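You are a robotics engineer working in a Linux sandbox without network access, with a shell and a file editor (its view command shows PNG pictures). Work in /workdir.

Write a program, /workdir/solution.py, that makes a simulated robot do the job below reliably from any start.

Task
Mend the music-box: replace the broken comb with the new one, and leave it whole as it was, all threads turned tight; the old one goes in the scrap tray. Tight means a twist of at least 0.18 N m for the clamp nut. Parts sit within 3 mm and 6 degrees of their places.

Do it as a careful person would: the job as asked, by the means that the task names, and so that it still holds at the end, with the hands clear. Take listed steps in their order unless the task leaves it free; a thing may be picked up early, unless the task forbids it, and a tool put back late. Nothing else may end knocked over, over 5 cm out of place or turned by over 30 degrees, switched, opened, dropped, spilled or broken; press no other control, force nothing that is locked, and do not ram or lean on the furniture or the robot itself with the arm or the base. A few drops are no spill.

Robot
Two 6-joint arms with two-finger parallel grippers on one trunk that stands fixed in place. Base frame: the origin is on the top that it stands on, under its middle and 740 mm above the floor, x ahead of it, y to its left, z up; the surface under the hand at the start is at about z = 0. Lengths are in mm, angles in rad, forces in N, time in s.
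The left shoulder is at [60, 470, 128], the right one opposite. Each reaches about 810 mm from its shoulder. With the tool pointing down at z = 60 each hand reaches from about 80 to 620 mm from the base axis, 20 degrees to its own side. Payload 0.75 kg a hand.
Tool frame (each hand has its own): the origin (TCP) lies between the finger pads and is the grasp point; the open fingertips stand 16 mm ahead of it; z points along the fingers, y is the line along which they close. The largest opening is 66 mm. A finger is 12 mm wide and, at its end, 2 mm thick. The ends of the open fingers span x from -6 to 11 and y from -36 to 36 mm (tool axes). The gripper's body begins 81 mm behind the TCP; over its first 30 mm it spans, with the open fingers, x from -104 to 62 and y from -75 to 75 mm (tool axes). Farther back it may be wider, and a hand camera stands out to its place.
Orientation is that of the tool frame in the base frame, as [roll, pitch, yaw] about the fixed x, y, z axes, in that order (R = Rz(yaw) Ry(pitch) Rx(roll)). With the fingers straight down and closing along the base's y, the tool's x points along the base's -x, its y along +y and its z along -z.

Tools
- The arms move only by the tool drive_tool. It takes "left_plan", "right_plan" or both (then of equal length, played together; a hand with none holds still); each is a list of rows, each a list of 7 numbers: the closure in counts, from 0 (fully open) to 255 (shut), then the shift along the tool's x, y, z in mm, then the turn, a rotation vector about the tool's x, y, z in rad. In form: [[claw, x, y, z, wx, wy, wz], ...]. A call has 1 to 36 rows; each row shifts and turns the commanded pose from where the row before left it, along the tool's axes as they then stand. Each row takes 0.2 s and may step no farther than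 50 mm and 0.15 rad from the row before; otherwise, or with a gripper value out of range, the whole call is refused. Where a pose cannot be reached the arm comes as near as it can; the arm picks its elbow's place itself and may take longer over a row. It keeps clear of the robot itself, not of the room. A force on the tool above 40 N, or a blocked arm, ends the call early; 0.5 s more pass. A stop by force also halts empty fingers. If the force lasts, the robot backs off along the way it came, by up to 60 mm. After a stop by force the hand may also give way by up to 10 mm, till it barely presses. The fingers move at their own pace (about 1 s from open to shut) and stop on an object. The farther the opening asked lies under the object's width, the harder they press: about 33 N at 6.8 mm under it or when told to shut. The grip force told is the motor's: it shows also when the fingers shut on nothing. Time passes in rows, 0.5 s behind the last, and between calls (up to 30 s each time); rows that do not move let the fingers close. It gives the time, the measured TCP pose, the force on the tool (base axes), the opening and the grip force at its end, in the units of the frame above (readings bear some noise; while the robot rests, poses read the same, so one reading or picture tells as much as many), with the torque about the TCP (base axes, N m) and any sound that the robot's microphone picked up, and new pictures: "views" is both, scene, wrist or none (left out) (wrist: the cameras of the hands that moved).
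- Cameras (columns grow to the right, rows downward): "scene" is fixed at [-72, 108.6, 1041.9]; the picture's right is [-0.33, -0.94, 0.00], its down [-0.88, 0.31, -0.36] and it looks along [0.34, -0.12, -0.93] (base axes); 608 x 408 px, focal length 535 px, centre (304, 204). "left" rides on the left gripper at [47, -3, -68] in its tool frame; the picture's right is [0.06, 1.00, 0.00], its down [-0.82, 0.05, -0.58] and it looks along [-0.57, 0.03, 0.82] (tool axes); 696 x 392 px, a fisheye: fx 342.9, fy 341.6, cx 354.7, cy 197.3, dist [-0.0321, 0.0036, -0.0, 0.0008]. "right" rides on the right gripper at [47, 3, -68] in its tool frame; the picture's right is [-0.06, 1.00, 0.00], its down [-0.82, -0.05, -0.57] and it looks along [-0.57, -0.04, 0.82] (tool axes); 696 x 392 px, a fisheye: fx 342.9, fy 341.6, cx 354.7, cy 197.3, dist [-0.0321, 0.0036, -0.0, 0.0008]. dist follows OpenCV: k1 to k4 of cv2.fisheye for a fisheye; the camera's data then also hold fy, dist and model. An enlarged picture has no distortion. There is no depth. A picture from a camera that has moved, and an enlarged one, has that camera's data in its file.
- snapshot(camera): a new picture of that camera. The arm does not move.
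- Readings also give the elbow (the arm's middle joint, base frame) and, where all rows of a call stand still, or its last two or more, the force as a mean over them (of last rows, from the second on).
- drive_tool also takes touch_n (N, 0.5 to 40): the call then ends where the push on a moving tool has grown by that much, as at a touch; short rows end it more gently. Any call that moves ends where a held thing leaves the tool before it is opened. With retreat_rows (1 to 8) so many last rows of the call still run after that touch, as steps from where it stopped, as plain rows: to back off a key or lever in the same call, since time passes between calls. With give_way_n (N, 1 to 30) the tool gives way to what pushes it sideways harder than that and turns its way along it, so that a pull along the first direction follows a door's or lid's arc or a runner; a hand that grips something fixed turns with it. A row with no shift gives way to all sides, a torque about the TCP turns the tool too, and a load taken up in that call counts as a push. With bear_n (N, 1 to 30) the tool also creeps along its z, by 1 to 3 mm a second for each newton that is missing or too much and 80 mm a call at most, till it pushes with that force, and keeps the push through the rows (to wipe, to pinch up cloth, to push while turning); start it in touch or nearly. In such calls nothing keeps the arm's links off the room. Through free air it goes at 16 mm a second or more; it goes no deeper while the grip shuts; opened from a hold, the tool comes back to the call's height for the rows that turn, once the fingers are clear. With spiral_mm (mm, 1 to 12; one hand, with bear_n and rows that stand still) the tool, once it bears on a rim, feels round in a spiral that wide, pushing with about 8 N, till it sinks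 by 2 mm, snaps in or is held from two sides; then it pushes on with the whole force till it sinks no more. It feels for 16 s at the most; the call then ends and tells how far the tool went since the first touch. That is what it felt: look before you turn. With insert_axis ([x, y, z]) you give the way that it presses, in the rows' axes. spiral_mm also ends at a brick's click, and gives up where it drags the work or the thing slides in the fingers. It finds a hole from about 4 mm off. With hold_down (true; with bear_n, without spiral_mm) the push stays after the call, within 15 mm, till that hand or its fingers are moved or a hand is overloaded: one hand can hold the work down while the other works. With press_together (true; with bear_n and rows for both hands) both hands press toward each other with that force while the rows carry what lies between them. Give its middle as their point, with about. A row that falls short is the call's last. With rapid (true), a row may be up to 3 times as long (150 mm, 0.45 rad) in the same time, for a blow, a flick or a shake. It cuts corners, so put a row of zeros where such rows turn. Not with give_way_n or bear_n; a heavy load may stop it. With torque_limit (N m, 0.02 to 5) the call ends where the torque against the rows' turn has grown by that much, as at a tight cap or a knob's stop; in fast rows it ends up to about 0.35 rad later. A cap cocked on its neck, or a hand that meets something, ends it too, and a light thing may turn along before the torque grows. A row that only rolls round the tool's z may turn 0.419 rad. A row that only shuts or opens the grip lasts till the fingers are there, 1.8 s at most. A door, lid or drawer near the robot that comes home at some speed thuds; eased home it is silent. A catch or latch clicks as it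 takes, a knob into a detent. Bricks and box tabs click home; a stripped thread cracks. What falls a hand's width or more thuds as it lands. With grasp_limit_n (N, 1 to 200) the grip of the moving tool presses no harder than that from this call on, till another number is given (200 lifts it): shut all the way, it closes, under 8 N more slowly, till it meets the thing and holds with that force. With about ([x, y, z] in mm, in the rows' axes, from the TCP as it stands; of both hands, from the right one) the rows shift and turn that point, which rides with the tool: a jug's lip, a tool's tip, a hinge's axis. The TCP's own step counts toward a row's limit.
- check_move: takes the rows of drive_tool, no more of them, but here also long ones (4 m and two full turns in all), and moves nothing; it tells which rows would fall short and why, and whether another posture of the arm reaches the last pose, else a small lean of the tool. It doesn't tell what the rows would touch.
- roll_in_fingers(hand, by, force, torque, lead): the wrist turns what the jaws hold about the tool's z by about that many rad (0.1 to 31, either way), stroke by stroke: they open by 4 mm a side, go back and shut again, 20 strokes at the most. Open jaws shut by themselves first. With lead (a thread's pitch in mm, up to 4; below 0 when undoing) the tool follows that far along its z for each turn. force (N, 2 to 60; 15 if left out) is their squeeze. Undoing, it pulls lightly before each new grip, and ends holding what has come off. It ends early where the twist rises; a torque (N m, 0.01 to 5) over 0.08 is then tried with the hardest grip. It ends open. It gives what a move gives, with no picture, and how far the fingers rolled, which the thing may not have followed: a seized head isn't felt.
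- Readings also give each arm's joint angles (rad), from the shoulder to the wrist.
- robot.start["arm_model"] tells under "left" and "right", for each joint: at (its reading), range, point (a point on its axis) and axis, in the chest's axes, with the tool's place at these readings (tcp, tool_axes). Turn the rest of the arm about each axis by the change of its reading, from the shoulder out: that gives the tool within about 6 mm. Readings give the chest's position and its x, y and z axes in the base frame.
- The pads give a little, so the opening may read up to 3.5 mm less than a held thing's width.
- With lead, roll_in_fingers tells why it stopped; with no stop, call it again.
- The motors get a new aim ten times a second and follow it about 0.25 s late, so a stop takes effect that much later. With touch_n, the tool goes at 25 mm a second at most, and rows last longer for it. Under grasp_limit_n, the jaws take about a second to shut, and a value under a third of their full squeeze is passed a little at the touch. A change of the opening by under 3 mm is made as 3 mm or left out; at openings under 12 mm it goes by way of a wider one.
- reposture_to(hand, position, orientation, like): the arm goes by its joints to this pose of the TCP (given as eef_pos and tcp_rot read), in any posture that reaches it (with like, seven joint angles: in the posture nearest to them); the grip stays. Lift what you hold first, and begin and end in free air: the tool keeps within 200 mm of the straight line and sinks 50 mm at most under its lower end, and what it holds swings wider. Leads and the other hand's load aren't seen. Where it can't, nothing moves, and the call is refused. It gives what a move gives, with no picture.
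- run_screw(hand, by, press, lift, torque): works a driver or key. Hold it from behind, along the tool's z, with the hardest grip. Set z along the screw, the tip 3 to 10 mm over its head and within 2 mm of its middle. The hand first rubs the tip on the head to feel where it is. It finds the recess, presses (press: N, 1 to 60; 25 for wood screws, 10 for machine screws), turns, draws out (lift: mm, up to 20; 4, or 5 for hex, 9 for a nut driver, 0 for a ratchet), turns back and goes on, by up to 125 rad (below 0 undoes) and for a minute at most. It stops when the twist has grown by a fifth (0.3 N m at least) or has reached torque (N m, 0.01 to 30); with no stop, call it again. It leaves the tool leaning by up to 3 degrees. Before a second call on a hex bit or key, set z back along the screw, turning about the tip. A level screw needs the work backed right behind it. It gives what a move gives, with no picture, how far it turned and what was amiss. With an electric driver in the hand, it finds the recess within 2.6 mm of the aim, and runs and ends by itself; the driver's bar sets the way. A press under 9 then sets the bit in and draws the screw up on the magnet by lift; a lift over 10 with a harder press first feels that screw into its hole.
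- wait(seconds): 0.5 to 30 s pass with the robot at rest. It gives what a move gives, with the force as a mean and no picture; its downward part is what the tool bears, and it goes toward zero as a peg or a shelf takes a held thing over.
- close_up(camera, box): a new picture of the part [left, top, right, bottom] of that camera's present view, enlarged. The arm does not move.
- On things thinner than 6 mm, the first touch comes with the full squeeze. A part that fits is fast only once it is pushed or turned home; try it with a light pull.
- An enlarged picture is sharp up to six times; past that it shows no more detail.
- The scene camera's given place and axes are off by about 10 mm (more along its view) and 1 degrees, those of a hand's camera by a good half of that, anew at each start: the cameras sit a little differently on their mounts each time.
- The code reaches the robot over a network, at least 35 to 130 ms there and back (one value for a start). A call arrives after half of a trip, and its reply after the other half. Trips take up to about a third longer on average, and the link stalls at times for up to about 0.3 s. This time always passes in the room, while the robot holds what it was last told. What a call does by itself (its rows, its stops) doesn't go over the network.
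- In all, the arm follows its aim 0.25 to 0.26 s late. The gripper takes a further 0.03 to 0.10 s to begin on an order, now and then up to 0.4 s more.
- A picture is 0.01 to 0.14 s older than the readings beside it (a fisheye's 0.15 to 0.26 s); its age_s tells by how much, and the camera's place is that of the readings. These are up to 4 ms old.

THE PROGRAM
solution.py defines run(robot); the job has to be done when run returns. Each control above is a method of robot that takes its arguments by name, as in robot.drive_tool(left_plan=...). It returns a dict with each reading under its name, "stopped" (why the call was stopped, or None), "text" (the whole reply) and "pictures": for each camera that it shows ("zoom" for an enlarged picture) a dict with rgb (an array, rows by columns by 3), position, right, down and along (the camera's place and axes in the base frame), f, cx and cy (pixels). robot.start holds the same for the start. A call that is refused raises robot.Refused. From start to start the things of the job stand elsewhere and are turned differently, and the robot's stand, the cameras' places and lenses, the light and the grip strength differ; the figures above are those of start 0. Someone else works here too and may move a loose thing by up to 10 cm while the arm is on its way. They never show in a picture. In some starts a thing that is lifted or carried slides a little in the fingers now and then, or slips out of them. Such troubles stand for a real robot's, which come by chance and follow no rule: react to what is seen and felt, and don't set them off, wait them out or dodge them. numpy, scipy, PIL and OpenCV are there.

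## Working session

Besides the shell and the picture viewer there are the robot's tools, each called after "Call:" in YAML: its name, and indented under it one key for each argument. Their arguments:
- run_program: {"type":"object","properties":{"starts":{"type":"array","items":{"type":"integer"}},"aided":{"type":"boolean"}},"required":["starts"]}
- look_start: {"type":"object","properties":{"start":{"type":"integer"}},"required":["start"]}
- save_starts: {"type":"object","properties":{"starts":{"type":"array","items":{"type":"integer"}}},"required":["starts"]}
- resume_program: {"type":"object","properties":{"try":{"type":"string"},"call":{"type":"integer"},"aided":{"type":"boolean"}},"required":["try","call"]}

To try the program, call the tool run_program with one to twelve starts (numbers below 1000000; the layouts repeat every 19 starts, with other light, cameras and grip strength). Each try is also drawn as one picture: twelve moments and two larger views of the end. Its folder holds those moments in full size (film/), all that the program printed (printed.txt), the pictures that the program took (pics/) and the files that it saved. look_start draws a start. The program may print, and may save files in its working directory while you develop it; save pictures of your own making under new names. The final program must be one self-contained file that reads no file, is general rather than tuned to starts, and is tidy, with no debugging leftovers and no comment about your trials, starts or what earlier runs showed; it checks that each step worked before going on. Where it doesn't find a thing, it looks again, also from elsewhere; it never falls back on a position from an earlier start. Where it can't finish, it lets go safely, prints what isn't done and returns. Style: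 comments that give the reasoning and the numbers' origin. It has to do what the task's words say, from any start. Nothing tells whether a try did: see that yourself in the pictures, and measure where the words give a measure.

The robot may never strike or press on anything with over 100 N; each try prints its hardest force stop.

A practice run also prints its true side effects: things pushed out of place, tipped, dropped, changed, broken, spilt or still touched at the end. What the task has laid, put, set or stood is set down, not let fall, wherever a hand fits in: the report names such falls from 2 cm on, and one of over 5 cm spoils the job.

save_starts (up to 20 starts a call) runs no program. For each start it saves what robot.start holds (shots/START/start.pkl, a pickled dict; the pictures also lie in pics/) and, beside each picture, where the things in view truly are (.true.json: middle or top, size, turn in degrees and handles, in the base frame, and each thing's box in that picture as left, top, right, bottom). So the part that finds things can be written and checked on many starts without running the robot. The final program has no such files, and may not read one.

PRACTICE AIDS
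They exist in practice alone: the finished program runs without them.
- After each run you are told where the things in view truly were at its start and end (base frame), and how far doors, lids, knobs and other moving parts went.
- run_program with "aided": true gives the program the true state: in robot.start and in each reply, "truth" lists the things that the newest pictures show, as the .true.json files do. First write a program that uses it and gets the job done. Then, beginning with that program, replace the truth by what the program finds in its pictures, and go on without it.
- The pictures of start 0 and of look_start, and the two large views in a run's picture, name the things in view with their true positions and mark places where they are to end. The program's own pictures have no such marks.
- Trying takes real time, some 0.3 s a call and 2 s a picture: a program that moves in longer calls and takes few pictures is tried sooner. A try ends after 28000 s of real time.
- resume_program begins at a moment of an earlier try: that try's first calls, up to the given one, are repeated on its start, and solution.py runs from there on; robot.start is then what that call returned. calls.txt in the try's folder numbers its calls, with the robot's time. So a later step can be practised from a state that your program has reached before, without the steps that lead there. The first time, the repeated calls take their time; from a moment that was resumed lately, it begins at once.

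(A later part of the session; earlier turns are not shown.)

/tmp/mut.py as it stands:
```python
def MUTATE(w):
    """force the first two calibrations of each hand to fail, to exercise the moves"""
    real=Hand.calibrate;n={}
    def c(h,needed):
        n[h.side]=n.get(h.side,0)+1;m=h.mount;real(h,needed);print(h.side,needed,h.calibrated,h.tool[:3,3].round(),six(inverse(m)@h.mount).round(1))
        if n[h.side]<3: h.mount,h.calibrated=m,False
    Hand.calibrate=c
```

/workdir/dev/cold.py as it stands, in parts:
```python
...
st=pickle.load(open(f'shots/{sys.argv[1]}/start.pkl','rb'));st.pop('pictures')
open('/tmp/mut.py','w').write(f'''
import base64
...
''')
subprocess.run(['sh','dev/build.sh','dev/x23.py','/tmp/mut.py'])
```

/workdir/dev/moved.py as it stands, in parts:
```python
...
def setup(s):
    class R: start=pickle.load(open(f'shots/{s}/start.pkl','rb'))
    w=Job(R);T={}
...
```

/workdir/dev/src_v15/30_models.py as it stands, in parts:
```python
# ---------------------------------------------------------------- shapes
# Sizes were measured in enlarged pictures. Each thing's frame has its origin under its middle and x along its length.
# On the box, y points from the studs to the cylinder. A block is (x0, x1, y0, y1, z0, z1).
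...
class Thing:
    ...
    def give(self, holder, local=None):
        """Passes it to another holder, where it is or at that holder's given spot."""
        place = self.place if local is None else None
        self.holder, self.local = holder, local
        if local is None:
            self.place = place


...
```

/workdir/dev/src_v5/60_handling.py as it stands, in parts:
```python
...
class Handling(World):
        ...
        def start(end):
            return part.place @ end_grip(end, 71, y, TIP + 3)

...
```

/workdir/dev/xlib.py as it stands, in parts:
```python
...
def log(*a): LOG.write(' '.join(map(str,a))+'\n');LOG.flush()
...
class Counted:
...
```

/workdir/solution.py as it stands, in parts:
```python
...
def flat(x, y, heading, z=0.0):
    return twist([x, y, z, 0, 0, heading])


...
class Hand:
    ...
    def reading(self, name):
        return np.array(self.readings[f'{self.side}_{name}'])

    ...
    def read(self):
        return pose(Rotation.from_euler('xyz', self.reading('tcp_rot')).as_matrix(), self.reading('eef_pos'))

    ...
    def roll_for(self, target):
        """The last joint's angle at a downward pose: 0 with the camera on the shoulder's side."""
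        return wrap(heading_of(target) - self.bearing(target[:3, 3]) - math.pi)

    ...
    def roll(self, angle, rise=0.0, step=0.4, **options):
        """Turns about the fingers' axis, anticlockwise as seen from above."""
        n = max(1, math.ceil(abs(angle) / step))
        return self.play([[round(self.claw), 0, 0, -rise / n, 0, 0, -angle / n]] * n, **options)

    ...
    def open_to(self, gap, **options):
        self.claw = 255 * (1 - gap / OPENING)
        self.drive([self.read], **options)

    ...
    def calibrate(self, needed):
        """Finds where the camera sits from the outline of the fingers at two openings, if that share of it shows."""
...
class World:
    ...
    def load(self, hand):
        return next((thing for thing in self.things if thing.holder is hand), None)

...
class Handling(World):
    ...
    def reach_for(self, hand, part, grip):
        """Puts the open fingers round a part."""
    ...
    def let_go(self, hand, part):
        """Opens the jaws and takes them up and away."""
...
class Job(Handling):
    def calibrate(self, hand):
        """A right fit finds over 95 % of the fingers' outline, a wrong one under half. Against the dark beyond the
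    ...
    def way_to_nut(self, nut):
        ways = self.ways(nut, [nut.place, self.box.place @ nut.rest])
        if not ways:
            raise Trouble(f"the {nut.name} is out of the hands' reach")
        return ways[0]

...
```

```bash
cd /workdir && cat > dev/mk29.py <<'E'
# measures the nuts' holding torque at the end of the tries of runs/095
import pickle,base64,subprocess
END={190:(202,-19,-66),191:(296,90,-120),192:(206,98,-89),193:(233,-165,-75),194:(288,-101,-100),195:(267,-23,-75),196:(287,-95,-68),
197:(241,17,-115),198:(263,-7,-95),199:(276,-55,-50),200:(286,-24,-109),201:(291,14,-48)}
D={}
for s in END:
    st=pickle.load(open(f'shots/{s}/start.pkl','rb'));st.pop('pictures')
    D[s]=(float(open(f'runs/095_start{s}/calls.txt').read().split('\n')[-2].split()[1]),st,END[s])
open('/tmp/mut.py','w').write(f'''
import base64,builtins,traceback
D=pickle.loads(base64.b64decode({base64.b64encode(pickle.dumps(D))!r}))
def run(robot):
    robot=Counted(robot);r=robot.start
    s=min(D,key=lambda s:abs(D[s][0]-r['time'])*.1+np.abs(np.subtract(D[s][1]['chest position'],r['chest position'])).sum())
    _,st,(x,y,d)=D[s];st.update(r);robot.start=st;builtins.print('start',s)
    w=Job(robot)
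    try:
        for h in w.hands: w.calibrate(h)
        w.box.give(None,flat(x,y,math.radians(d)))
        for p in (*w.nuts,w.bar,w.new): p.give(w.box,p.seat)
        w.old.give(None,flat(900,900,0))
        for nut in w.nuts:
            h,grip=w.way_to_nut(nut)
            w.reach_for(h,nut,grip)
            if h.roll_for(h.read)>=2.2: h.roll(-1.0)
            T0=[]
            for _ in range(5): h.roll(0.03);T0.append(h.reading('wrist_torque')[2])
            h.open_to(0);r0=h.roll_for(h.read);R=[]
            for _ in range(14): h.roll(0.02);R.append((h.roll_for(h.read)-r0,h.reading('wrist_torque')[2]))
            R=np.array(R);log('UNDO',nut.name,np.array(T0),R.T);free=np.mean(T0[2:])
            builtins.print('undo',nut.name,'peak %.2f free %.2f net %.2f grip %.0f gap %.1f'%(np.abs(R[:,1]).max(),free,np.abs(R[:,1]-free).max(),h.reading('grasp_force'),h.gap),R[:,1].round(2))
            w.let_go(h,nut)
    except Exception: builtins.print(traceback.format_exc()[-600:])
''')
subprocess.run(['sh','dev/build.sh','/tmp/mut.py'])
E
python dev/mk29.py; grep -n "class Thing" -A75 src/30_models.py | head -130; grep -n "class Box" -A30 src/30_models.py | head -60
```

```text
56:class Thing:
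57-    """A rigid thing. It stands on the table, or its holder (the box, the tray, a hand) carries it.
58-
59-    edges(eye) gives its edges as seen from a point in its own frame. Its blocks hide edges behind them; its bulk is
60-    what a hand has to keep clear of.
61-    """
62-
63-    blocks = ()
64-    # How far it may have been turned since a hand last saw it, and the steps in which that is searched (degrees).
65-    swing, stride = 40, 5
66-    postures, is_ladder = (0,), False
67-
68-    def __init__(self, name):
69-        self.name, self.bulk, self.posture = name, self.blocks, 0
70-        self.holder, self.local, self.seen_by, self.lost_by = None, None, None, None
71-
72-    def lie(self, posture):
73-        self.posture = posture
74-
75-    def has_its_colour(self, view, place):
76-        """A large thing is known well enough by its edges."""
77-        return True
78-
79-    @property
80-    def known(self):
81-        return self.local is not None and not self.lost_by and (not isinstance(self.holder, Thing) or self.holder.known)
82-
83-    @property
84-    def place(self):
85-        return self.local if self.holder is None else self.holder.place @ self.local
86-
87-    @place.setter
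88-    def place(self, place):
89-        self.local = place if self.holder is None else inverse(self.holder.place) @ place
90-
91-    def headings(self):
92-        """The headings at which it has to be looked for."""
93-        swing = self.swing if self.seen_by or not self.swing else 180
94-        return heading_of(self.place) + np.radians(range(-swing, swing + 1, self.stride))
95-
96-    def give(self, holder, local=None):
97-        """Passes it to another holder, where it is or at that holder's given spot."""
98-        place = self.place if local is None else None
99-        self.holder, self.local = holder, local
100-        if local is None:
101-            self.place = place
102-
103-
104-class Box(Thing):
105-    blocks = [BED, *WORKS]
106-
107-    def __init__(self):
108-        super().__init__('music-box')
109-        self.bulk = [*self.blocks, WOOD, PLATE, *STUDS]
110-
111-    def edges(self, eye):
112-        edges = outline(WOOD, eye, LIGHTER, 6, rounding=3.7) + outline(PLATE, eye, LESS_YELLOW, 6)
113-        edges += outline(BED, eye, WARMER, weight=0.6)
114-        for end in (-1, 1):
115-            for side in (-1, 1):
116-                edges += ring(end * SCREW_X, side * SCREW_Y, SCREW_TOP, 1.6, LIGHTER, 8)
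117-            edges += upright(end * STUD_X, STUD_Y, BED[5] + 1, STUD_TOP - 1.5, STUD_RADIUS, eye, ANY)
118-            edges += ring(end * STUD_X, STUD_Y, STUD_TOP, STUD_TIP, ANY, 8)
119-        sight = (eye - CYLINDER) * [0, 1, 1]
120-        if sight[1] < 0 and sight[2] > CYLINDER_RADIUS:
121-            # From over the studs the cylinder hides the box's far side, so its own outline has to stand in for that.
122-            out = turn([-math.acos(CYLINDER_RADIUS / np.linalg.norm(sight)), 0, 0]) @ unit(sight)
123-            crest = CYLINDER + CYLINDER_RADIUS * out
124-            edges += line(crest - [55, 0, 0], crest + [55, 0, 0], out, LESS_YELLOW, 5)
125-        return edges
126-
127-
128-class Tray(Thing):
129-    def __init__(self):
130-        super().__init__('scrap tray')
131-        x0, x1, y0, y1, _, top = TRAY
104:class Box(Thing):
105-    blocks = [BED, *WORKS]
106-
107-    def __init__(self):
108-        super().__init__('music-box')
109-        self.bulk = [*self.blocks, WOOD, PLATE, *STUDS]
110-
111-    def edges(self, eye):
112-        edges = outline(WOOD, eye, LIGHTER, 6, rounding=3.7) + outline(PLATE, eye, LESS_YELLOW, 6)
113-        edges += outline(BED, eye, WARMER, weight=0.6)
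114-        for end in (-1, 1):
115-            for side in (-1, 1):
116-                edges += ring(end * SCREW_X, side * SCREW_Y, SCREW_TOP, 1.6, LIGHTER, 8)
117-            edges += upright(end * STUD_X, STUD_Y, BED[5] + 1, STUD_TOP - 1.5, STUD_RADIUS, eye, ANY)
118-            edges += ring(end * STUD_X, STUD_Y, STUD_TOP, STUD_TIP, ANY, 8)
119-        sight = (eye - CYLINDER) * [0, 1, 1]
120-        if sight[1] < 0 and sight[2] > CYLINDER_RADIUS:
121-            # From over the studs the cylinder hides the box's far side, so its own outline has to stand in for that.
122-            out = turn([-math.acos(CYLINDER_RADIUS / np.linalg.norm(sight)), 0, 0]) @ unit(sight)
123-            crest = CYLINDER + CYLINDER_RADIUS * out
124-            edges += line(crest - [55, 0, 0], crest + [55, 0, 0], out, LESS_YELLOW, 5)
125-        return edges
126-
127-
128-class Tray(Thing):
129-    def __init__(self):
130-        super().__init__('scrap tray')
131-        x0, x1, y0, y1, _, top = TRAY
132-        self.bulk = [(x0, x1, y0, y1, 0, TRAY_FLOOR), *[(x, x + TRAY_WALL, y0, y1, 0, top) for x in (x0, x1 - TRAY_WALL)],
133-                     *[(x0, x1, y, y + TRAY_WALL, 0, top) for y in (y0, y1 - TRAY_WALL)]]
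134-
```

Call:
resume_program:
  try: "095_start201"
  call: 639

```text
start 201: the program ran to its end; ended at 1071 s after 89 calls; force stops 0; side effects: none; picture: runs/097_start201/film.png
truly, at the start (base frame, mm): musical box middle [293.0, 14.0, 40.0], turned -46.0 degrees; new comb middle [232.0, -317.0, 5.0], turned 130.0 degrees; clamp bar middle [267.0, -11.0, 56.0], turned -46.0 degrees; clamp nut middle [238.0, 19.0, 67.0], turned -46.0 degrees; clamp nut middle [296.0, -42.0, 67.0], turned -46.0 degrees; broken comb middle [283.0, 3.0, 47.0], turned -46.0 degrees; scrap tray inside top [243.0, 359.0, 4.0], turned -117.0 degrees; leaflet middle [573.0, 35.0, 133.0], turned -88.0 degrees; scrap tray middle [243.0, 359.0, 13.0], turned -117.0 degrees
truly, at the end (base frame, mm): musical box middle [291.0, 14.0, 40.0], turned -48.0 degrees; new comb middle [281.0, 5.0, 47.0], turned -47.0 degrees; clamp bar middle [264.0, -10.0, 56.0], turned -47.0 degrees; clamp nut middle [236.0, 21.0, 67.0], turned 88.0 degrees; clamp nut middle [293.0, -41.0, 67.0], turned -8.0 degrees; broken comb middle [244.0, 369.0, 9.0], turned 63.0 degrees; scrap tray inside top [243.0, 359.0, 4.0], turned -116.0 degrees; leaflet middle [573.0, 35.0, 133.0], turned -88.0 degrees; scrap tray middle [243.0, 359.0, 13.0], turned -116.0 degrees
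start 201
undo left nut peak 0.35 free -0.06 net 0.29 grip 33 gap 24.0 [-0.14 -0.32 -0.35 -0.32 -0.3  -0.35 -0.31 -0.29 -0.26 -0.26 -0.26 -0.24 -0.21 -0.23]
undo right nut peak 0.27 free -0.02 net 0.25 grip 33 gap 23.5 [-0.19 -0.27 -0.17 -0.07 -0.18 -0.14 -0.22 -0.21 -0.18 -0.2  -0.23 -0.23 -0.21 -0.23]
```

Call:
resume_program:
  try: "095_start200"
  call: 836

```text
start 200: the program ran to its end; ended at 1338 s after 91 calls; force stops 0; side effects: none; picture: runs/098_start200/film.png
truly, at the start (base frame, mm): musical box middle [287.0, -21.0, 40.0], turned -110.0 degrees; new comb middle [212.0, -338.0, 5.0], turned -74.0 degrees; clamp bar middle [253.0, -9.0, 56.0], turned -110.0 degrees; clamp nut middle [267.0, 31.0, 67.0], turned -110.0 degrees; clamp nut middle [239.0, -48.0, 67.0], turned -110.0 degrees; broken comb middle [273.0, -16.0, 47.0], turned -110.0 degrees; scrap tray inside top [318.0, 316.0, 4.0], turned -97.0 degrees; scrap tray middle [318.0, 316.0, 13.0], turned -97.0 degrees; leaflet middle [565.0, 27.0, 133.0], turned -96.0 degrees
truly, at the end (base frame, mm): musical box middle [286.0, -24.0, 40.0], turned -109.0 degrees; new comb middle [271.0, -19.0, 47.0], turned -109.0 degrees; clamp bar middle [251.0, -12.0, 56.0], turned -109.0 degrees; clamp nut middle [265.0, 28.0, 67.0], turned -14.0 degrees; clamp nut middle [238.0, -52.0, 67.0], turned 162.0 degrees; broken comb middle [321.0, 310.0, 9.0], turned -96.0 degrees; scrap tray inside top [317.0, 316.0, 4.0], turned -97.0 degrees; scrap tray middle [317.0, 316.0, 13.0], turned -97.0 degrees; leaflet middle [565.0, 27.0, 133.0], turned -96.0 degrees
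start 200
undo left nut peak 0.37 free -0.03 net 0.34 grip 33 gap 23.5 [-0.11 -0.12 -0.19 -0.17 -0.25 -0.23 -0.25 -0.33 -0.35 -0.36 -0.37 -0.36 -0.33 -0.29]
undo right nut peak 0.33 free -0.03 net 0.30 grip 33 gap 24.0 [-0.17 -0.32 -0.33 -0.3  -0.3  -0.26 -0.26 -0.26 -0.17 -0.15 -0.24 -0.17 -0.12 -0.12]
```

Call:
resume_program:
  try: "095_start199"
  call: 614

```text
start 199: the program ran to its end; ended at 1064 s after 92 calls; force stops 0; side effects: none; picture: runs/099_start199/film.png
truly, at the start (base frame, mm): musical box middle [278.0, -50.0, 40.0], turned -50.0 degrees; new comb middle [224.0, -317.0, 5.0], turned -101.0 degrees; clamp bar middle [251.0, -73.0, 56.0], turned -50.0 degrees; clamp nut middle [224.0, -41.0, 67.0], turned -50.0 degrees; clamp nut middle [278.0, -106.0, 67.0], turned -50.0 degrees; broken comb middle [267.0, -60.0, 47.0], turned -50.0 degrees; scrap tray inside top [230.0, 266.0, 4.0], turned -80.0 degrees; leaflet middle [621.0, 64.0, 133.0], turned -89.0 degrees; scrap tray middle [230.0, 266.0, 13.0], turned -80.0 degrees
truly, at the end (base frame, mm): musical box middle [276.0, -55.0, 40.0], turned -50.0 degrees; new comb middle [264.0, -64.0, 47.0], turned -51.0 degrees; clamp bar middle [248.0, -77.0, 56.0], turned -51.0 degrees; clamp nut middle [221.0, -45.0, 67.0], turned -13.0 degrees; clamp nut middle [275.0, -110.0, 67.0], turned -15.0 degrees; broken comb middle [237.0, 256.0, 9.0], turned -79.0 degrees; scrap tray inside top [227.0, 266.0, 4.0], turned -79.0 degrees; scrap tray middle [227.0, 266.0, 13.0], turned -79.0 degrees; leaflet middle [621.0, 64.0, 133.0], turned -89.0 degrees
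start 199
undo left nut peak 0.43 free -0.04 net 0.39 grip 33 gap 23.5 [-0.18 -0.11 -0.12 -0.26 -0.26 -0.37 -0.43 -0.27 -0.38 -0.24 -0.31 -0.26 -0.21 -0.21]
undo right nut peak 0.31 free -0.06 net 0.25 grip 33 gap 23.7 [-0.15 -0.3  -0.31 -0.27 -0.26 -0.21 -0.17 -0.14 -0.16 -0.13 -0.17 -0.2  -0.15 -0.16]
```

Call:
resume_program:
  try: "095_start198"
  call: 585

```text
start 198: the program ran to its end; ended at 1009 s after 90 calls; force stops 0; side effects: none; picture: runs/100_start198/film.png
truly, at the start (base frame, mm): musical box middle [263.0, -7.0, 40.0], turned -95.0 degrees; new comb middle [190.0, -283.0, 5.0], turned -45.0 degrees; clamp bar middle [227.0, -4.0, 56.0], turned -95.0 degrees; clamp nut middle [231.0, 38.0, 67.0], turned -95.0 degrees; clamp nut middle [224.0, -45.0, 67.0], turned -95.0 degrees; broken comb middle [249.0, -5.0, 47.0], turned -95.0 degrees; scrap tray inside top [318.0, 322.0, 4.0], turned -65.0 degrees; leaflet middle [547.0, -36.0, 133.0], turned -90.0 degrees; scrap tray middle [318.0, 322.0, 13.0], turned -65.0 degrees
truly, at the end (base frame, mm): musical box middle [263.0, -7.0, 40.0], turned -95.0 degrees; new comb middle [248.0, -5.0, 47.0], turned -95.0 degrees; clamp bar middle [228.0, -4.0, 56.0], turned -94.0 degrees; clamp nut middle [231.0, 38.0, 67.0], turned 3.0 degrees; clamp nut middle [224.0, -46.0, 67.0], turned -116.0 degrees; broken comb middle [325.0, 318.0, 9.0], turned -63.0 degrees; scrap tray inside top [315.0, 322.0, 4.0], turned -64.0 degrees; scrap tray middle [315.0, 322.0, 13.0], turned -64.0 degrees; leaflet middle [547.0, -36.0, 133.0], turned -90.0 degrees
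start 198
undo left nut peak 0.25 free -0.05 net 0.20 grip 34 gap 23.5 [-0.16 -0.16 -0.25 -0.19 -0.14 -0.09 -0.16 -0.13 -0.16 -0.2  -0.22 -0.23 -0.25 -0.24]
undo right nut peak 0.27 free 0.00 net 0.27 grip 33 gap 23.5 [-0.18 -0.25 -0.18 -0.15 -0.13 -0.1  -0.12 -0.15 -0.15 -0.2  -0.2  -0.27 -0.25 -0.25]
```

Call:
resume_program:
  try: "095_start197"
  call: 616

```text
start 197: the program ran to its end; ended at 1041 s after 87 calls; force stops 0; side effects: none; picture: runs/101_start197/film.png
truly, at the start (base frame, mm): musical box middle [241.0, 16.0, 40.0], turned -115.0 degrees; new comb middle [289.0, -271.0, 5.0], turned -109.0 degrees; clamp bar middle [208.0, 32.0, 56.0], turned -115.0 degrees; clamp nut middle [226.0, 70.0, 67.0], turned -115.0 degrees; clamp nut middle [191.0, -6.0, 67.0], turned -115.0 degrees; broken comb middle [228.0, 23.0, 47.0], turned -115.0 degrees; scrap tray inside top [280.0, 338.0, 4.0], turned -96.0 degrees; leaflet middle [532.0, 56.0, 133.0], turned -99.0 degrees; scrap tray middle [280.0, 338.0, 13.0], turned -96.0 degrees
truly, at the end (base frame, mm): musical box middle [241.0, 17.0, 40.0], turned -115.0 degrees; new comb middle [228.0, 23.0, 47.0], turned -115.0 degrees; clamp bar middle [209.0, 32.0, 56.0], turned -115.0 degrees; clamp nut middle [226.0, 71.0, 67.0], turned -31.0 degrees; clamp nut middle [191.0, -5.0, 67.0], turned 132.0 degrees; broken comb middle [277.0, 347.0, 9.0], turned 84.0 degrees; scrap tray inside top [280.0, 338.0, 4.0], turned -96.0 degrees; scrap tray middle [280.0, 338.0, 13.0], turned -96.0 degrees; leaflet middle [532.0, 56.0, 133.0], turned -99.0 degrees
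start 197
undo left nut peak 0.34 free 0.00 net 0.34 grip 33 gap 24.2 [-0.17 -0.28 -0.29 -0.34 -0.25 -0.27 -0.22 -0.27 -0.13 -0.15 -0.18 -0.15 -0.11 -0.13]
undo right nut peak 0.33 free -0.01 net 0.32 grip 33 gap 23.5 [-0.14 -0.08 -0.03 -0.13 -0.21 -0.3  -0.25 -0.3  -0.33 -0.33 -0.28 -0.25 -0.24 -0.23]
```

Call:
resume_program:
  try: "095_start196"
  call: 587

```text
start 196: the program ran to its end; ended at 984 s after 87 calls; force stops 0; side effects: none; picture: runs/102_start196/film.png
truly, at the start (base frame, mm): musical box middle [290.0, -92.0, 40.0], turned -68.0 degrees; new comb middle [386.0, -351.0, 5.0], turned 5.0 degrees; clamp bar middle [256.0, -106.0, 56.0], turned -68.0 degrees; clamp nut middle [241.0, -66.0, 67.0], turned -68.0 degrees; clamp nut middle [272.0, -145.0, 67.0], turned -68.0 degrees; broken comb middle [276.0, -98.0, 47.0], turned -68.0 degrees; scrap tray inside top [187.0, 234.0, 4.0], turned -121.0 degrees; leaflet middle [546.0, -46.0, 133.0], turned -90.0 degrees; scrap tray middle [187.0, 234.0, 13.0], turned -121.0 degrees
truly, at the end (base frame, mm): musical box middle [287.0, -95.0, 40.0], turned -68.0 degrees; new comb middle [273.0, -101.0, 47.0], turned -68.0 degrees; clamp bar middle [254.0, -109.0, 56.0], turned -67.0 degrees; clamp nut middle [238.0, -70.0, 67.0], turned -90.0 degrees; clamp nut middle [270.0, -147.0, 67.0], turned -62.0 degrees; broken comb middle [189.0, 243.0, 9.0], turned 59.0 degrees; scrap tray inside top [188.0, 232.0, 4.0], turned -120.0 degrees; leaflet middle [546.0, -46.0, 133.0], turned -90.0 degrees; scrap tray middle [188.0, 232.0, 13.0], turned -120.0 degrees
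start 196
undo left nut peak 0.35 free -0.06 net 0.29 grip 33 gap 23.5 [-0.24 -0.22 -0.17 -0.15 -0.21 -0.25 -0.27 -0.14 -0.26 -0.32 -0.35 -0.21 -0.3  -0.25]
undo right nut peak 0.36 free -0.01 net 0.35 grip 33 gap 23.6 [-0.12 -0.26 -0.26 -0.28 -0.32 -0.36 -0.31 -0.32 -0.35 -0.32 -0.33 -0.28 -0.28 -0.21]
```

Call:
resume_program:
  try: "095_start195"
  call: 671

```text
start 195: the program ran to its end; ended at 1095 s after 89 calls; force stops 0; side effects: none; picture: runs/103_start195/film.png
truly, at the start (base frame, mm): musical box middle [268.0, -22.0, 40.0], turned -75.0 degrees; new comb middle [413.0, -294.0, 5.0], turned -124.0 degrees; clamp bar middle [234.0, -31.0, 56.0], turned -75.0 degrees; clamp nut middle [223.0, 9.0, 67.0], turned -75.0 degrees; clamp nut middle [245.0, -72.0, 67.0], turned -75.0 degrees; broken comb middle [254.0, -25.0, 47.0], turned -75.0 degrees; scrap tray inside top [208.0, 303.0, 4.0], turned -80.0 degrees; leaflet middle [560.0, 23.0, 133.0], turned -100.0 degrees; scrap tray middle [208.0, 303.0, 13.0], turned -80.0 degrees
truly, at the end (base frame, mm): musical box middle [267.0, -23.0, 40.0], turned -75.0 degrees; new comb middle [253.0, -28.0, 47.0], turned -75.0 degrees; clamp bar middle [232.0, -33.0, 56.0], turned -75.0 degrees; clamp nut middle [221.0, 8.0, 67.0], turned 25.0 degrees; clamp nut middle [243.0, -73.0, 67.0], turned -66.0 degrees; broken comb middle [202.0, 312.0, 9.0], turned 100.0 degrees; scrap tray inside top [208.0, 303.0, 4.0], turned -80.0 degrees; leaflet middle [560.0, 23.0, 133.0], turned -100.0 degrees; scrap tray middle [208.0, 303.0, 13.0], turned -80.0 degrees
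start 195
undo left nut peak 0.25 free -0.04 net 0.21 grip 33 gap 23.6 [-0.15 -0.22 -0.2  -0.21 -0.19 -0.22 -0.22 -0.08 -0.12 -0.21 -0.19 -0.2  -0.25 -0.19]
undo right nut peak 0.32 free -0.00 net 0.32 grip 33 gap 23.6 [-0.13 -0.22 -0.22 -0.23 -0.21 -0.21 -0.24 -0.32 -0.28 -0.28 -0.26 -0.25 -0.27 -0.24]
```

Call:
resume_program:
  try: "095_start194"
  call: 810

```text
start 194: the program ran to its end; ended at 1294 s after 91 calls; force stops 0; side effects: none; picture: runs/104_start194/film.png
truly, at the start (base frame, mm): musical box middle [291.0, -99.0, 40.0], turned -101.0 degrees; new comb middle [296.0, -357.0, 5.0], turned -132.0 degrees; clamp bar middle [256.0, -92.0, 56.0], turned -101.0 degrees; clamp nut middle [264.0, -51.0, 67.0], turned -101.0 degrees; clamp nut middle [248.0, -133.0, 67.0], turned -101.0 degrees; broken comb middle [277.0, -96.0, 47.0], turned -101.0 degrees; scrap tray inside top [253.0, 237.0, 4.0], turned -122.0 degrees; leaflet middle [547.0, -94.0, 133.0], turned -88.0 degrees; scrap tray middle [253.0, 237.0, 13.0], turned -122.0 degrees
truly, at the end (base frame, mm): musical box middle [288.0, -101.0, 40.0], turned -100.0 degrees; new comb middle [274.0, -97.0, 47.0], turned -99.0 degrees; clamp bar middle [252.0, -95.0, 56.0], turned -99.0 degrees; clamp nut middle [259.0, -53.0, 67.0], turned -132.0 degrees; clamp nut middle [245.0, -136.0, 67.0], turned 150.0 degrees; broken comb middle [258.0, 226.0, 9.0], turned -122.0 degrees; scrap tray inside top [253.0, 237.0, 4.0], turned -122.0 degrees; leaflet middle [547.0, -94.0, 133.0], turned -88.0 degrees; scrap tray middle [253.0, 237.0, 13.0], turned -122.0 degrees
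start 194
undo left nut peak 0.36 free -0.06 net 0.30 grip 33 gap 24.3 [-0.22 -0.33 -0.35 -0.36 -0.34 -0.29 -0.26 -0.25 -0.22 -0.21 -0.18 -0.17 -0.16 -0.16]
undo right nut peak 0.30 free -0.05 net 0.25 grip 33 gap 23.7 [-0.22 -0.26 -0.3  -0.25 -0.24 -0.24 -0.19 -0.2  -0.19 -0.16 -0.15 -0.11 -0.24 -0.29]
```

Call:
resume_program:
  try: "095_start193"
  call: 617

```text
start 193: the program ran to its end; ended at 1013 s after 90 calls; force stops 0; side effects: none; picture: runs/105_start193/film.png
truly, at the start (base frame, mm): musical box middle [234.0, -164.0, 40.0], turned -76.0 degrees; new comb middle [270.0, -414.0, 5.0], turned 144.0 degrees; clamp bar middle [200.0, -173.0, 56.0], turned -76.0 degrees; clamp nut middle [189.0, -132.0, 67.0], turned -76.0 degrees; clamp nut middle [210.0, -214.0, 67.0], turned -76.0 degrees; broken comb middle [220.0, -168.0, 47.0], turned -76.0 degrees; scrap tray inside top [211.0, 210.0, 4.0], turned -58.0 degrees; scrap tray middle [211.0, 210.0, 13.0], turned -58.0 degrees; leaflet middle [495.0, -82.0, 133.0], turned -88.0 degrees
truly, at the end (base frame, mm): musical box middle [233.0, -165.0, 40.0], turned -75.0 degrees; new comb middle [219.0, -169.0, 47.0], turned -76.0 degrees; clamp bar middle [199.0, -175.0, 56.0], turned -76.0 degrees; clamp nut middle [188.0, -134.0, 67.0], turned -105.0 degrees; clamp nut middle [209.0, -215.0, 67.0], turned -44.0 degrees; broken comb middle [212.0, 197.0, 9.0], turned 122.0 degrees; scrap tray inside top [211.0, 210.0, 4.0], turned -58.0 degrees; leaflet middle [495.0, -82.0, 133.0], turned -88.0 degrees; scrap tray middle [211.0, 210.0, 13.0], turned -58.0 degrees
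start 193
undo left nut peak 0.36 free -0.02 net 0.34 grip 33 gap 23.9 [-0.16 -0.25 -0.36 -0.34 -0.28 -0.26 -0.3  -0.21 -0.24 -0.22 -0.22 -0.18 -0.14 -0.14]
undo right nut peak 0.34 free -0.03 net 0.31 grip 33 gap 23.9 [-0.21 -0.28 -0.3  -0.29 -0.32 -0.22 -0.23 -0.27 -0.18 -0.34 -0.18 -0.13 -0.17 -0.12]
```

Call:
resume_program:
  try: "095_start192"
  call: 613

```text
start 192: the program ran to its end; ended at 1019 s after 94 calls; force stops 0; side effects: none; picture: runs/106_start192/film.png
truly, at the start (base frame, mm): musical box middle [208.0, 96.0, 40.0], turned -88.0 degrees; new comb middle [278.0, -145.0, 5.0], turned -20.0 degrees; clamp bar middle [172.0, 95.0, 56.0], turned -88.0 degrees; clamp nut middle [171.0, 137.0, 67.0], turned -88.0 degrees; clamp nut middle [173.0, 53.0, 67.0], turned -88.0 degrees; broken comb middle [193.0, 96.0, 47.0], turned -88.0 degrees; scrap tray inside top [311.0, 406.0, 4.0], turned -73.0 degrees; scrap tray middle [311.0, 406.0, 13.0], turned -73.0 degrees
truly, at the end (base frame, mm): musical box middle [206.0, 98.0, 40.0], turned -89.0 degrees; new comb middle [192.0, 98.0, 47.0], turned -89.0 degrees; clamp bar middle [170.0, 98.0, 56.0], turned -89.0 degrees; clamp nut middle [169.0, 139.0, 67.0], turned 39.0 degrees; clamp nut middle [171.0, 55.0, 67.0], turned 40.0 degrees; broken comb middle [302.0, 414.0, 9.0], turned 105.0 degrees; scrap tray inside top [309.0, 406.0, 4.0], turned -74.0 degrees; leaflet middle [508.0, 12.0, 133.0], turned -92.0 degrees; scrap tray middle [309.0, 406.0, 13.0], turned -74.0 degrees
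start 192
undo left nut peak 0.29 free 0.01 net 0.30 grip 33 gap 23.5 [-0.18 -0.19 -0.24 -0.21 -0.18 -0.13 -0.17 -0.11 -0.16 -0.2  -0.2  -0.23 -0.27 -0.29]
undo right nut peak 0.29 free -0.01 net 0.28 grip 33 gap 23.5 [-0.22 -0.18 -0.29 -0.27 -0.17 -0.12 -0.2  -0.16 -0.18 -0.2  -0.05 -0.15 -0.05 -0.14]
```

Call:
resume_program:
  try: "095_start191"
  call: 631

```text
start 191: the program ran to its end; ended at 1121 s after 95 calls; force stops 0; side effects: none; picture: runs/107_start191/film.png
truly, at the start (base frame, mm): musical box middle [298.0, 88.0, 40.0], turned -119.0 degrees; new comb middle [210.0, -271.0, 5.0], turned -101.0 degrees; clamp bar middle [267.0, 105.0, 56.0], turned -119.0 degrees; clamp nut middle [287.0, 142.0, 67.0], turned -119.0 degrees; clamp nut middle [246.0, 69.0, 67.0], turned -119.0 degrees; broken comb middle [285.0, 95.0, 47.0], turned -119.0 degrees; scrap tray inside top [307.0, 392.0, 4.0], turned -76.0 degrees; scrap tray middle [307.0, 392.0, 13.0], turned -76.0 degrees; leaflet middle [583.0, 95.0, 133.0], turned -93.0 degrees
truly, at the end (base frame, mm): musical box middle [296.0, 90.0, 40.0], turned -120.0 degrees; new comb middle [284.0, 97.0, 47.0], turned -120.0 degrees; clamp bar middle [264.0, 108.0, 56.0], turned -120.0 degrees; clamp nut middle [287.0, 144.0, 67.0], turned -30.0 degrees; clamp nut middle [244.0, 72.0, 67.0], turned -52.0 degrees; broken comb middle [302.0, 399.0, 9.0], turned 103.0 degrees; scrap tray inside top [307.0, 392.0, 4.0], turned -76.0 degrees; leaflet middle [583.0, 95.0, 133.0], turned -93.0 degrees; scrap tray middle [307.0, 392.0, 13.0], turned -76.0 degrees
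start 191
undo left nut peak 0.37 free -0.01 net 0.36 grip 33 gap 24.0 [-0.19 -0.34 -0.37 -0.37 -0.36 -0.35 -0.31 -0.3  -0.28 -0.29 -0.2  -0.21 -0.22 -0.22]
undo right nut peak 0.28 free -0.02 net 0.26 grip 33 gap 23.6 [-0.11 -0.28 -0.24 -0.21 -0.26 -0.24 -0.21 -0.12 -0.2  -0.16 -0.1  -0.14 -0.12 -0.09]
```

Call:
resume_program:
  try: "095_start190"
  call: 585

```text
start 190: the program ran to its end; ended at 985 s after 89 calls; force stops 0; side effects: none; picture: runs/108_start190/film.png
truly, at the start (base frame, mm): musical box middle [203.0, -20.0, 40.0], turned -65.0 degrees; new comb middle [418.0, -257.0, 5.0], turned -79.0 degrees; clamp bar middle [170.0, -35.0, 56.0], turned -65.0 degrees; clamp nut middle [153.0, 3.0, 67.0], turned -65.0 degrees; clamp nut middle [188.0, -73.0, 67.0], turned -65.0 degrees; broken comb middle [190.0, -26.0, 47.0], turned -65.0 degrees; scrap tray inside top [280.0, 302.0, 4.0], turned -104.0 degrees; leaflet middle [610.0, 67.0, 133.0], turned -81.0 degrees; scrap tray middle [280.0, 302.0, 13.0], turned -104.0 degrees
truly, at the end (base frame, mm): musical box middle [202.0, -19.0, 40.0], turned -66.0 degrees; new comb middle [189.0, -25.0, 47.0], turned -67.0 degrees; clamp bar middle [170.0, -32.0, 56.0], turned -66.0 degrees; clamp nut middle [152.0, 5.0, 67.0], turned 65.0 degrees; clamp nut middle [186.0, -72.0, 67.0], turned -57.0 degrees; broken comb middle [289.0, 292.0, 9.0], turned -104.0 degrees; scrap tray inside top [280.0, 302.0, 4.0], turned -104.0 degrees; scrap tray middle [280.0, 302.0, 13.0], turned -104.0 degrees; leaflet middle [610.0, 67.0, 133.0], turned -81.0 degrees
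start 190
undo left nut peak 0.34 free -0.04 net 0.30 grip 33 gap 23.5 [-0.19 -0.28 -0.34 -0.27 -0.29 -0.29 -0.21 -0.22 -0.21 -0.17 -0.17 -0.09 -0.17 -0.18]
undo right nut peak 0.28 free -0.05 net 0.23 grip 33 gap 23.5 [-0.18 -0.28 -0.17 -0.2  -0.21 -0.13 -0.24 -0.16 -0.12 -0.09 -0.06 -0.19 -0.03 -0.14]
```

```bash
cd /workdir && cp dev/solution_v15.py solution.py && md5sum solution.py runs/095_start*/solution.py | cut -c1-32 | sort | uniq -c; for s in 191 192 194 200; do echo "== $s"; cat runs/095_start$s/printed.txt; grep -v "drive_tool$\|wait$\|snapshot$" runs/095_start$s/calls.txt | head -12; ls runs/095_start$s/pics/*.png | wc -l; done; cat dev/mont.py; ls runs/095_start200/pics | sed -n 1,12p; ls runs/095_start200/pics/*.png | xargs -n1 basename | tr '\n' ' ' | sed 's/.png//g'
```

```text
     13 871708fb9622f8ec52e7e781fe7b1a5e
== 191
Trouble: the new comb does not show between the fingers.
The music-box is mended.
120
== 192
Trouble: the jaws shut to 0.0 mm on the new comb.
The music-box is mended.
115
== 194
Trouble: the left nut does not catch on its thread.
Trouble: the fingers have come off the left nut.
The music-box is mended.
160
== 200
Trouble: the jaws shut to 0.0 mm on the new comb.
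Trouble: the jaws shut to 0.0 mm on the new comb.
Trouble: the jaws shut to 0.0 mm on the new comb.
The music-box is mended.
172
import cv2,numpy as np,sys
def mont(fs,out='/tmp/m0.png',cols=2,scale=1.0,label=True):
    ims=[]
    for f in fs:
        im=cv2.imread(f) if isinstance(f,str) else f
        if scale!=1: im=cv2.resize(im,None,fx=scale,fy=scale,interpolation=cv2.INTER_AREA if scale<1 else cv2.INTER_CUBIC)
        if label and isinstance(f,str):
            cv2.putText(im,f.split('/')[-1][:-4] if '/pics/' not in f else f.split('/')[-3]+'/'+f.split('/')[-1][:-4],(4,14),0,0.45,(255,0,255),1)
        ims.append(im)
    h=max(i.shape[0] for i in ims);w=max(i.shape[1] for i in ims)
    rows=(len(ims)+cols-1)//cols
    M=np.zeros((rows*h,cols*w,3),np.uint8)
    for k,i in enumerate(ims): M[k//cols*h:k//cols*h+i.shape[0],k%cols*w:k%cols*w+i.shape[1]]=i
    cv2.imwrite(out,M)
if __name__=='__main__':
    mont(sys.argv[3:],cols=int(sys.argv[1]),scale=float(sys.argv[2]))
000_left.json
000_left.png
000_right.json
000_right.png
000_scene.json
000_scene.png
006_left.json
006_left.png
009_left.json
009_left.png
013_right.json
013_right.png
000_left 000_right 000_scene 006_left 009_left 013_right 017_right 018_scene 022_right 025_scene 028_left 031_scene 034_right 041_left 044_left 048_left 052_left 120_left 123_left 127_left 136_left 142_right 145_right 148_right 152_right 155_right 158_right 224_right 227_right 236_right 241_left 244_left 248_left 251_left 257_left 260_left 264_left 273_left 278_left 281_left 284_left 287_left 290_left 294_left 297_left 301_left 304_left 307_left 310_left 314_left 317_left 320_left 323_left 332_left 337_right 340_right 343_right 347_right 350_right 353_right 356_right 359_right 362_right 375_right 378_right 382_right 385_right 388_right 392_right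 395_right 398_right 401_right 404_right 407_right 410_right 413_right 426_right 429_right 433_right 436_right 439_right 442_right 446_right 449_right 452_right 455_right 467_right 470_right 475_right 478_right 481_right 484_right 487_right 490_right 493_right 497_right 500_right 511_right 515_right 518_right 521_right 524_right 527_right 531_right 535_right 538_right 541_right 544_right 547_right 550_right 553_right 556_right 560_right 563_right 566_right 569_right 576_right 581_left 584_left 588_left 591_left 597_left 600_left 603_left 606_left 609_left 612_left 615_left 619_left 622_left 625_left 629_left 632_left 639_left 645_right 648_right 651_right 654_right 657_right 664_right 667_right 670_right 673_right 676_right 680_right 683_right 686_right 744_right 747_right 750_right 763_left 766_left 770_left 775_left 778_left 781_left 784_left 787_left 790_left 793_left 796_left 801_left 804_left 807_left 810_left 813_left 817_left 820_left 875_left 878_left 881_left 885_left 
```

```bash
cd /workdir && P=runs/095_start200/pics; python dev/mont.py 4 0.5 $P/337_right.png $P/350_right.png $P/362_right.png $P/375_right.png $P/388_right.png $P/413_right.png $P/426_right.png $P/439_right.png $P/455_right.png $P/467_right.png $P/481_right.png $P/500_right.png $P/511_right.png $P/515_right.png $P/524_right.png $P/576_right.png; cp /tmp/m0.png /tmp/m200.png; for s in 191 192 194; do echo "== $s"; ls runs/095_start$s/pics/*.png | xargs -n1 basename | sed 's/.png//;s/_right/r/;s/_left/l/;s/_scene/s/' | tr '\n' ' '; echo; done
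```

```text
== 191
000l 000r 000s 006l 009l 013r 016r 017s 021l 024s 027l 030s 034r 040l 043l 047l 051l 121l 124l 133l 138l 141l 145l 148l 210l 213l 216l 225l 229l 232l 236l 239l 245l 248l 252l 262l 266l 269l 272l 275l 279l 282l 286l 289l 292l 297l 300l 303l 313l 318r 321r 325r 328r 331r 334r 340r 343r 347r 350r 353r 356r 360r 363r 367r 370r 373r 376r 379r 382r 386r 389r 394r 398r 405r 411l 414l 417l 420l 423l 426l 432l 435l 438l 441l 444l 447l 450l 454l 457l 460l 463l 467l 474l 478l 481l 484l 487l 493l 497l 500l 503l 506l 509l 565l 568l 581l 584l 587l 591l 596l 599l 602l 605l 608l 611l 614l 617l 669l 672l 676l 
== 192
000l 000r 000s 006l 009l 013r 016r 017s 021l 024s 027l 030s 034r 040l 044l 048l 112l 115l 124l 129l 132l 135l 198l 201l 210l 214l 218l 221l 224l 229l 233l 236l 246l 250l 253l 256l 260l 263l 267l 270l 273l 276l 280l 283l 286l 296l 301r 305r 308r 311r 314r 317r 320r 323r 327r 330r 342r 346r 350r 353r 356r 359r 362r 365r 370r 373r 376r 379r 382r 385r 388r 392r 397r 400r 407r 413l 416l 419l 425l 428l 431l 435l 438l 441l 444l 447l 450l 458l 462l 465l 468l 471l 477l 481l 484l 487l 490l 493l 543l 546l 549l 562l 565l 568l 571l 577l 580l 583l 586l 589l 592l 595l 649l 652l 655l 
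== 194
000l 000r 000s 006l 009l 013r 016r 017s 021r 024s 027l 030s 034r 039r 042r 046r 050r 113r 116r 119r 128r 133r 136r 139r 198r 201r 210r 213r 216r 219r 223r 228r 231r 234r 244r 250l 253l 256l 259l 262l 266l 269l 272l 276l 279l 283l 286l 289l 292l 295l 305l 310r 314r 317r 320r 323r 327r 330r 333r 337r 340r 343r 346r 349r 352r 356r 359r 367r 371r 374r 377r 380r 386r 390r 393r 396r 399r 402r 405r 409r 416r 420r 423r 426r 434r 437r 440r 443r 446r 449r 452r 465r 468r 471r 474r 477r 480r 483r 486r 490r 543r 546r 559r 562r 565r 571r 574r 577r 580r 583r 587r 590r 593r 605r 608r 611r 614r 617r 630r 633r 636r 639r 642r 645r 648r 661r 664r 667r 670r 673r 684r 687r 690r 693r 697r 708r 711r 714r 717r 720r 723r 744r 747r 751r 754r 757r 760r 766r 769r 772r 775r 779r 782r 785r 788r 791r 797r 851r 854r 857r 
```

View /tmp/m200.png

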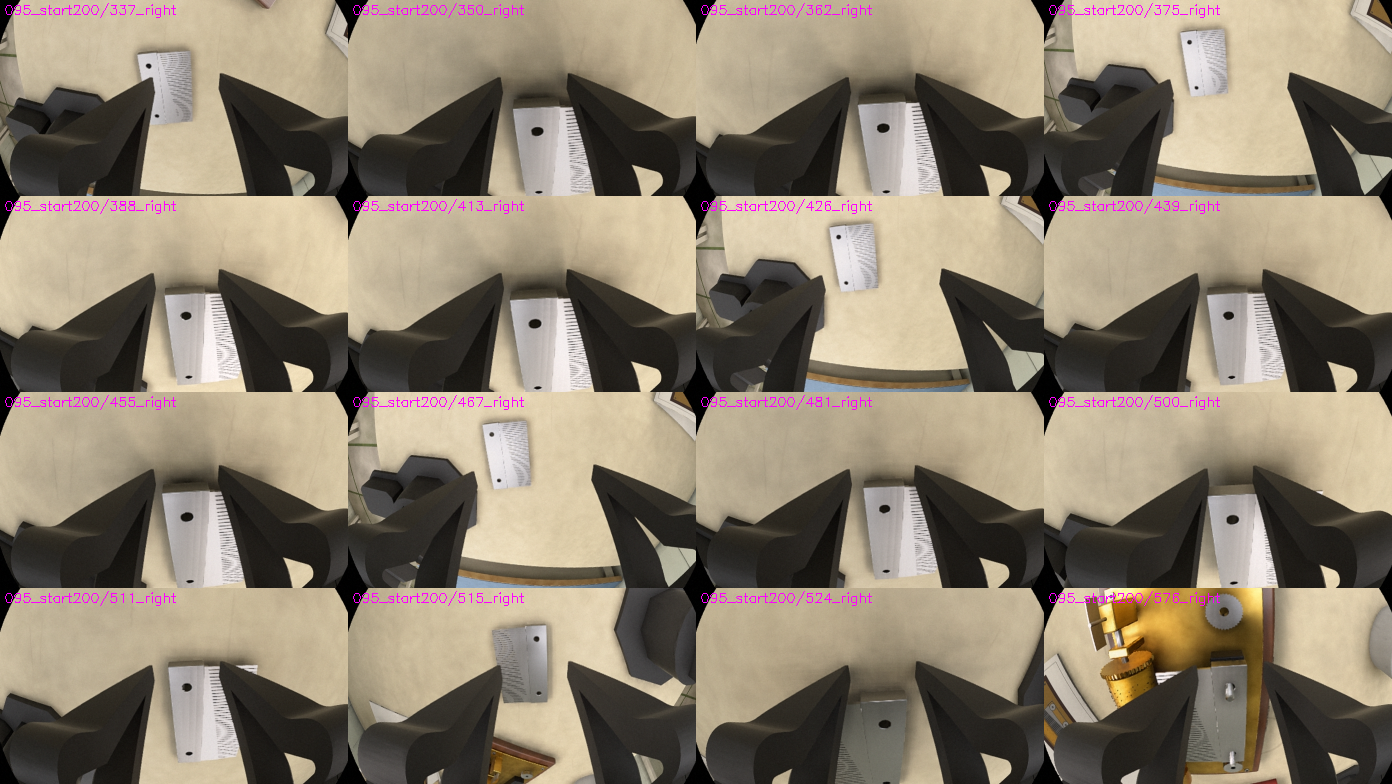

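```bash
cd /workdir && A=runs/095_start191/pics; B=runs/095_start192/pics; C=runs/095_start194/pics; python dev/mont.py 4 0.5 $A/331_right.png $A/334_right.png $A/340_right.png $A/343_right.png $A/347_right.png $A/363_right.png $B/323_right.png $B/330_right.png $B/342_right.png $B/346_right.png $C/593_right.png $C/648_right.png $C/673_right.png $C/684_right.png $C/697_right.png $C/708_right.png $C/723_right.png $C/744_right.png $C/747_right.png $C/760_right.png $C/766_right.png $C/797_right.png $C/851_right.png $C/857_right.png; cp /tmp/m0.png /tmp/mr.png; python - <<'E'
import cv2,numpy as np
ims=[cv2.resize(cv2.imread(f'runs/095_start{s}/film.png')[600:1000,20:620],None,fx=.72,fy=.72,interpolation=cv2.INTER_AREA) for s in range(190,202)]
for s,i in zip(range(190,202),ims): cv2.putText(i,str(s),(4,18),0,.6,(255,0,255),2)
cv2.imwrite('/tmp/ends.png',np.vstack([np.hstack(ims[k:k+3]) for k in range(0,12,3)]))
E
```

```text
(no output)
```

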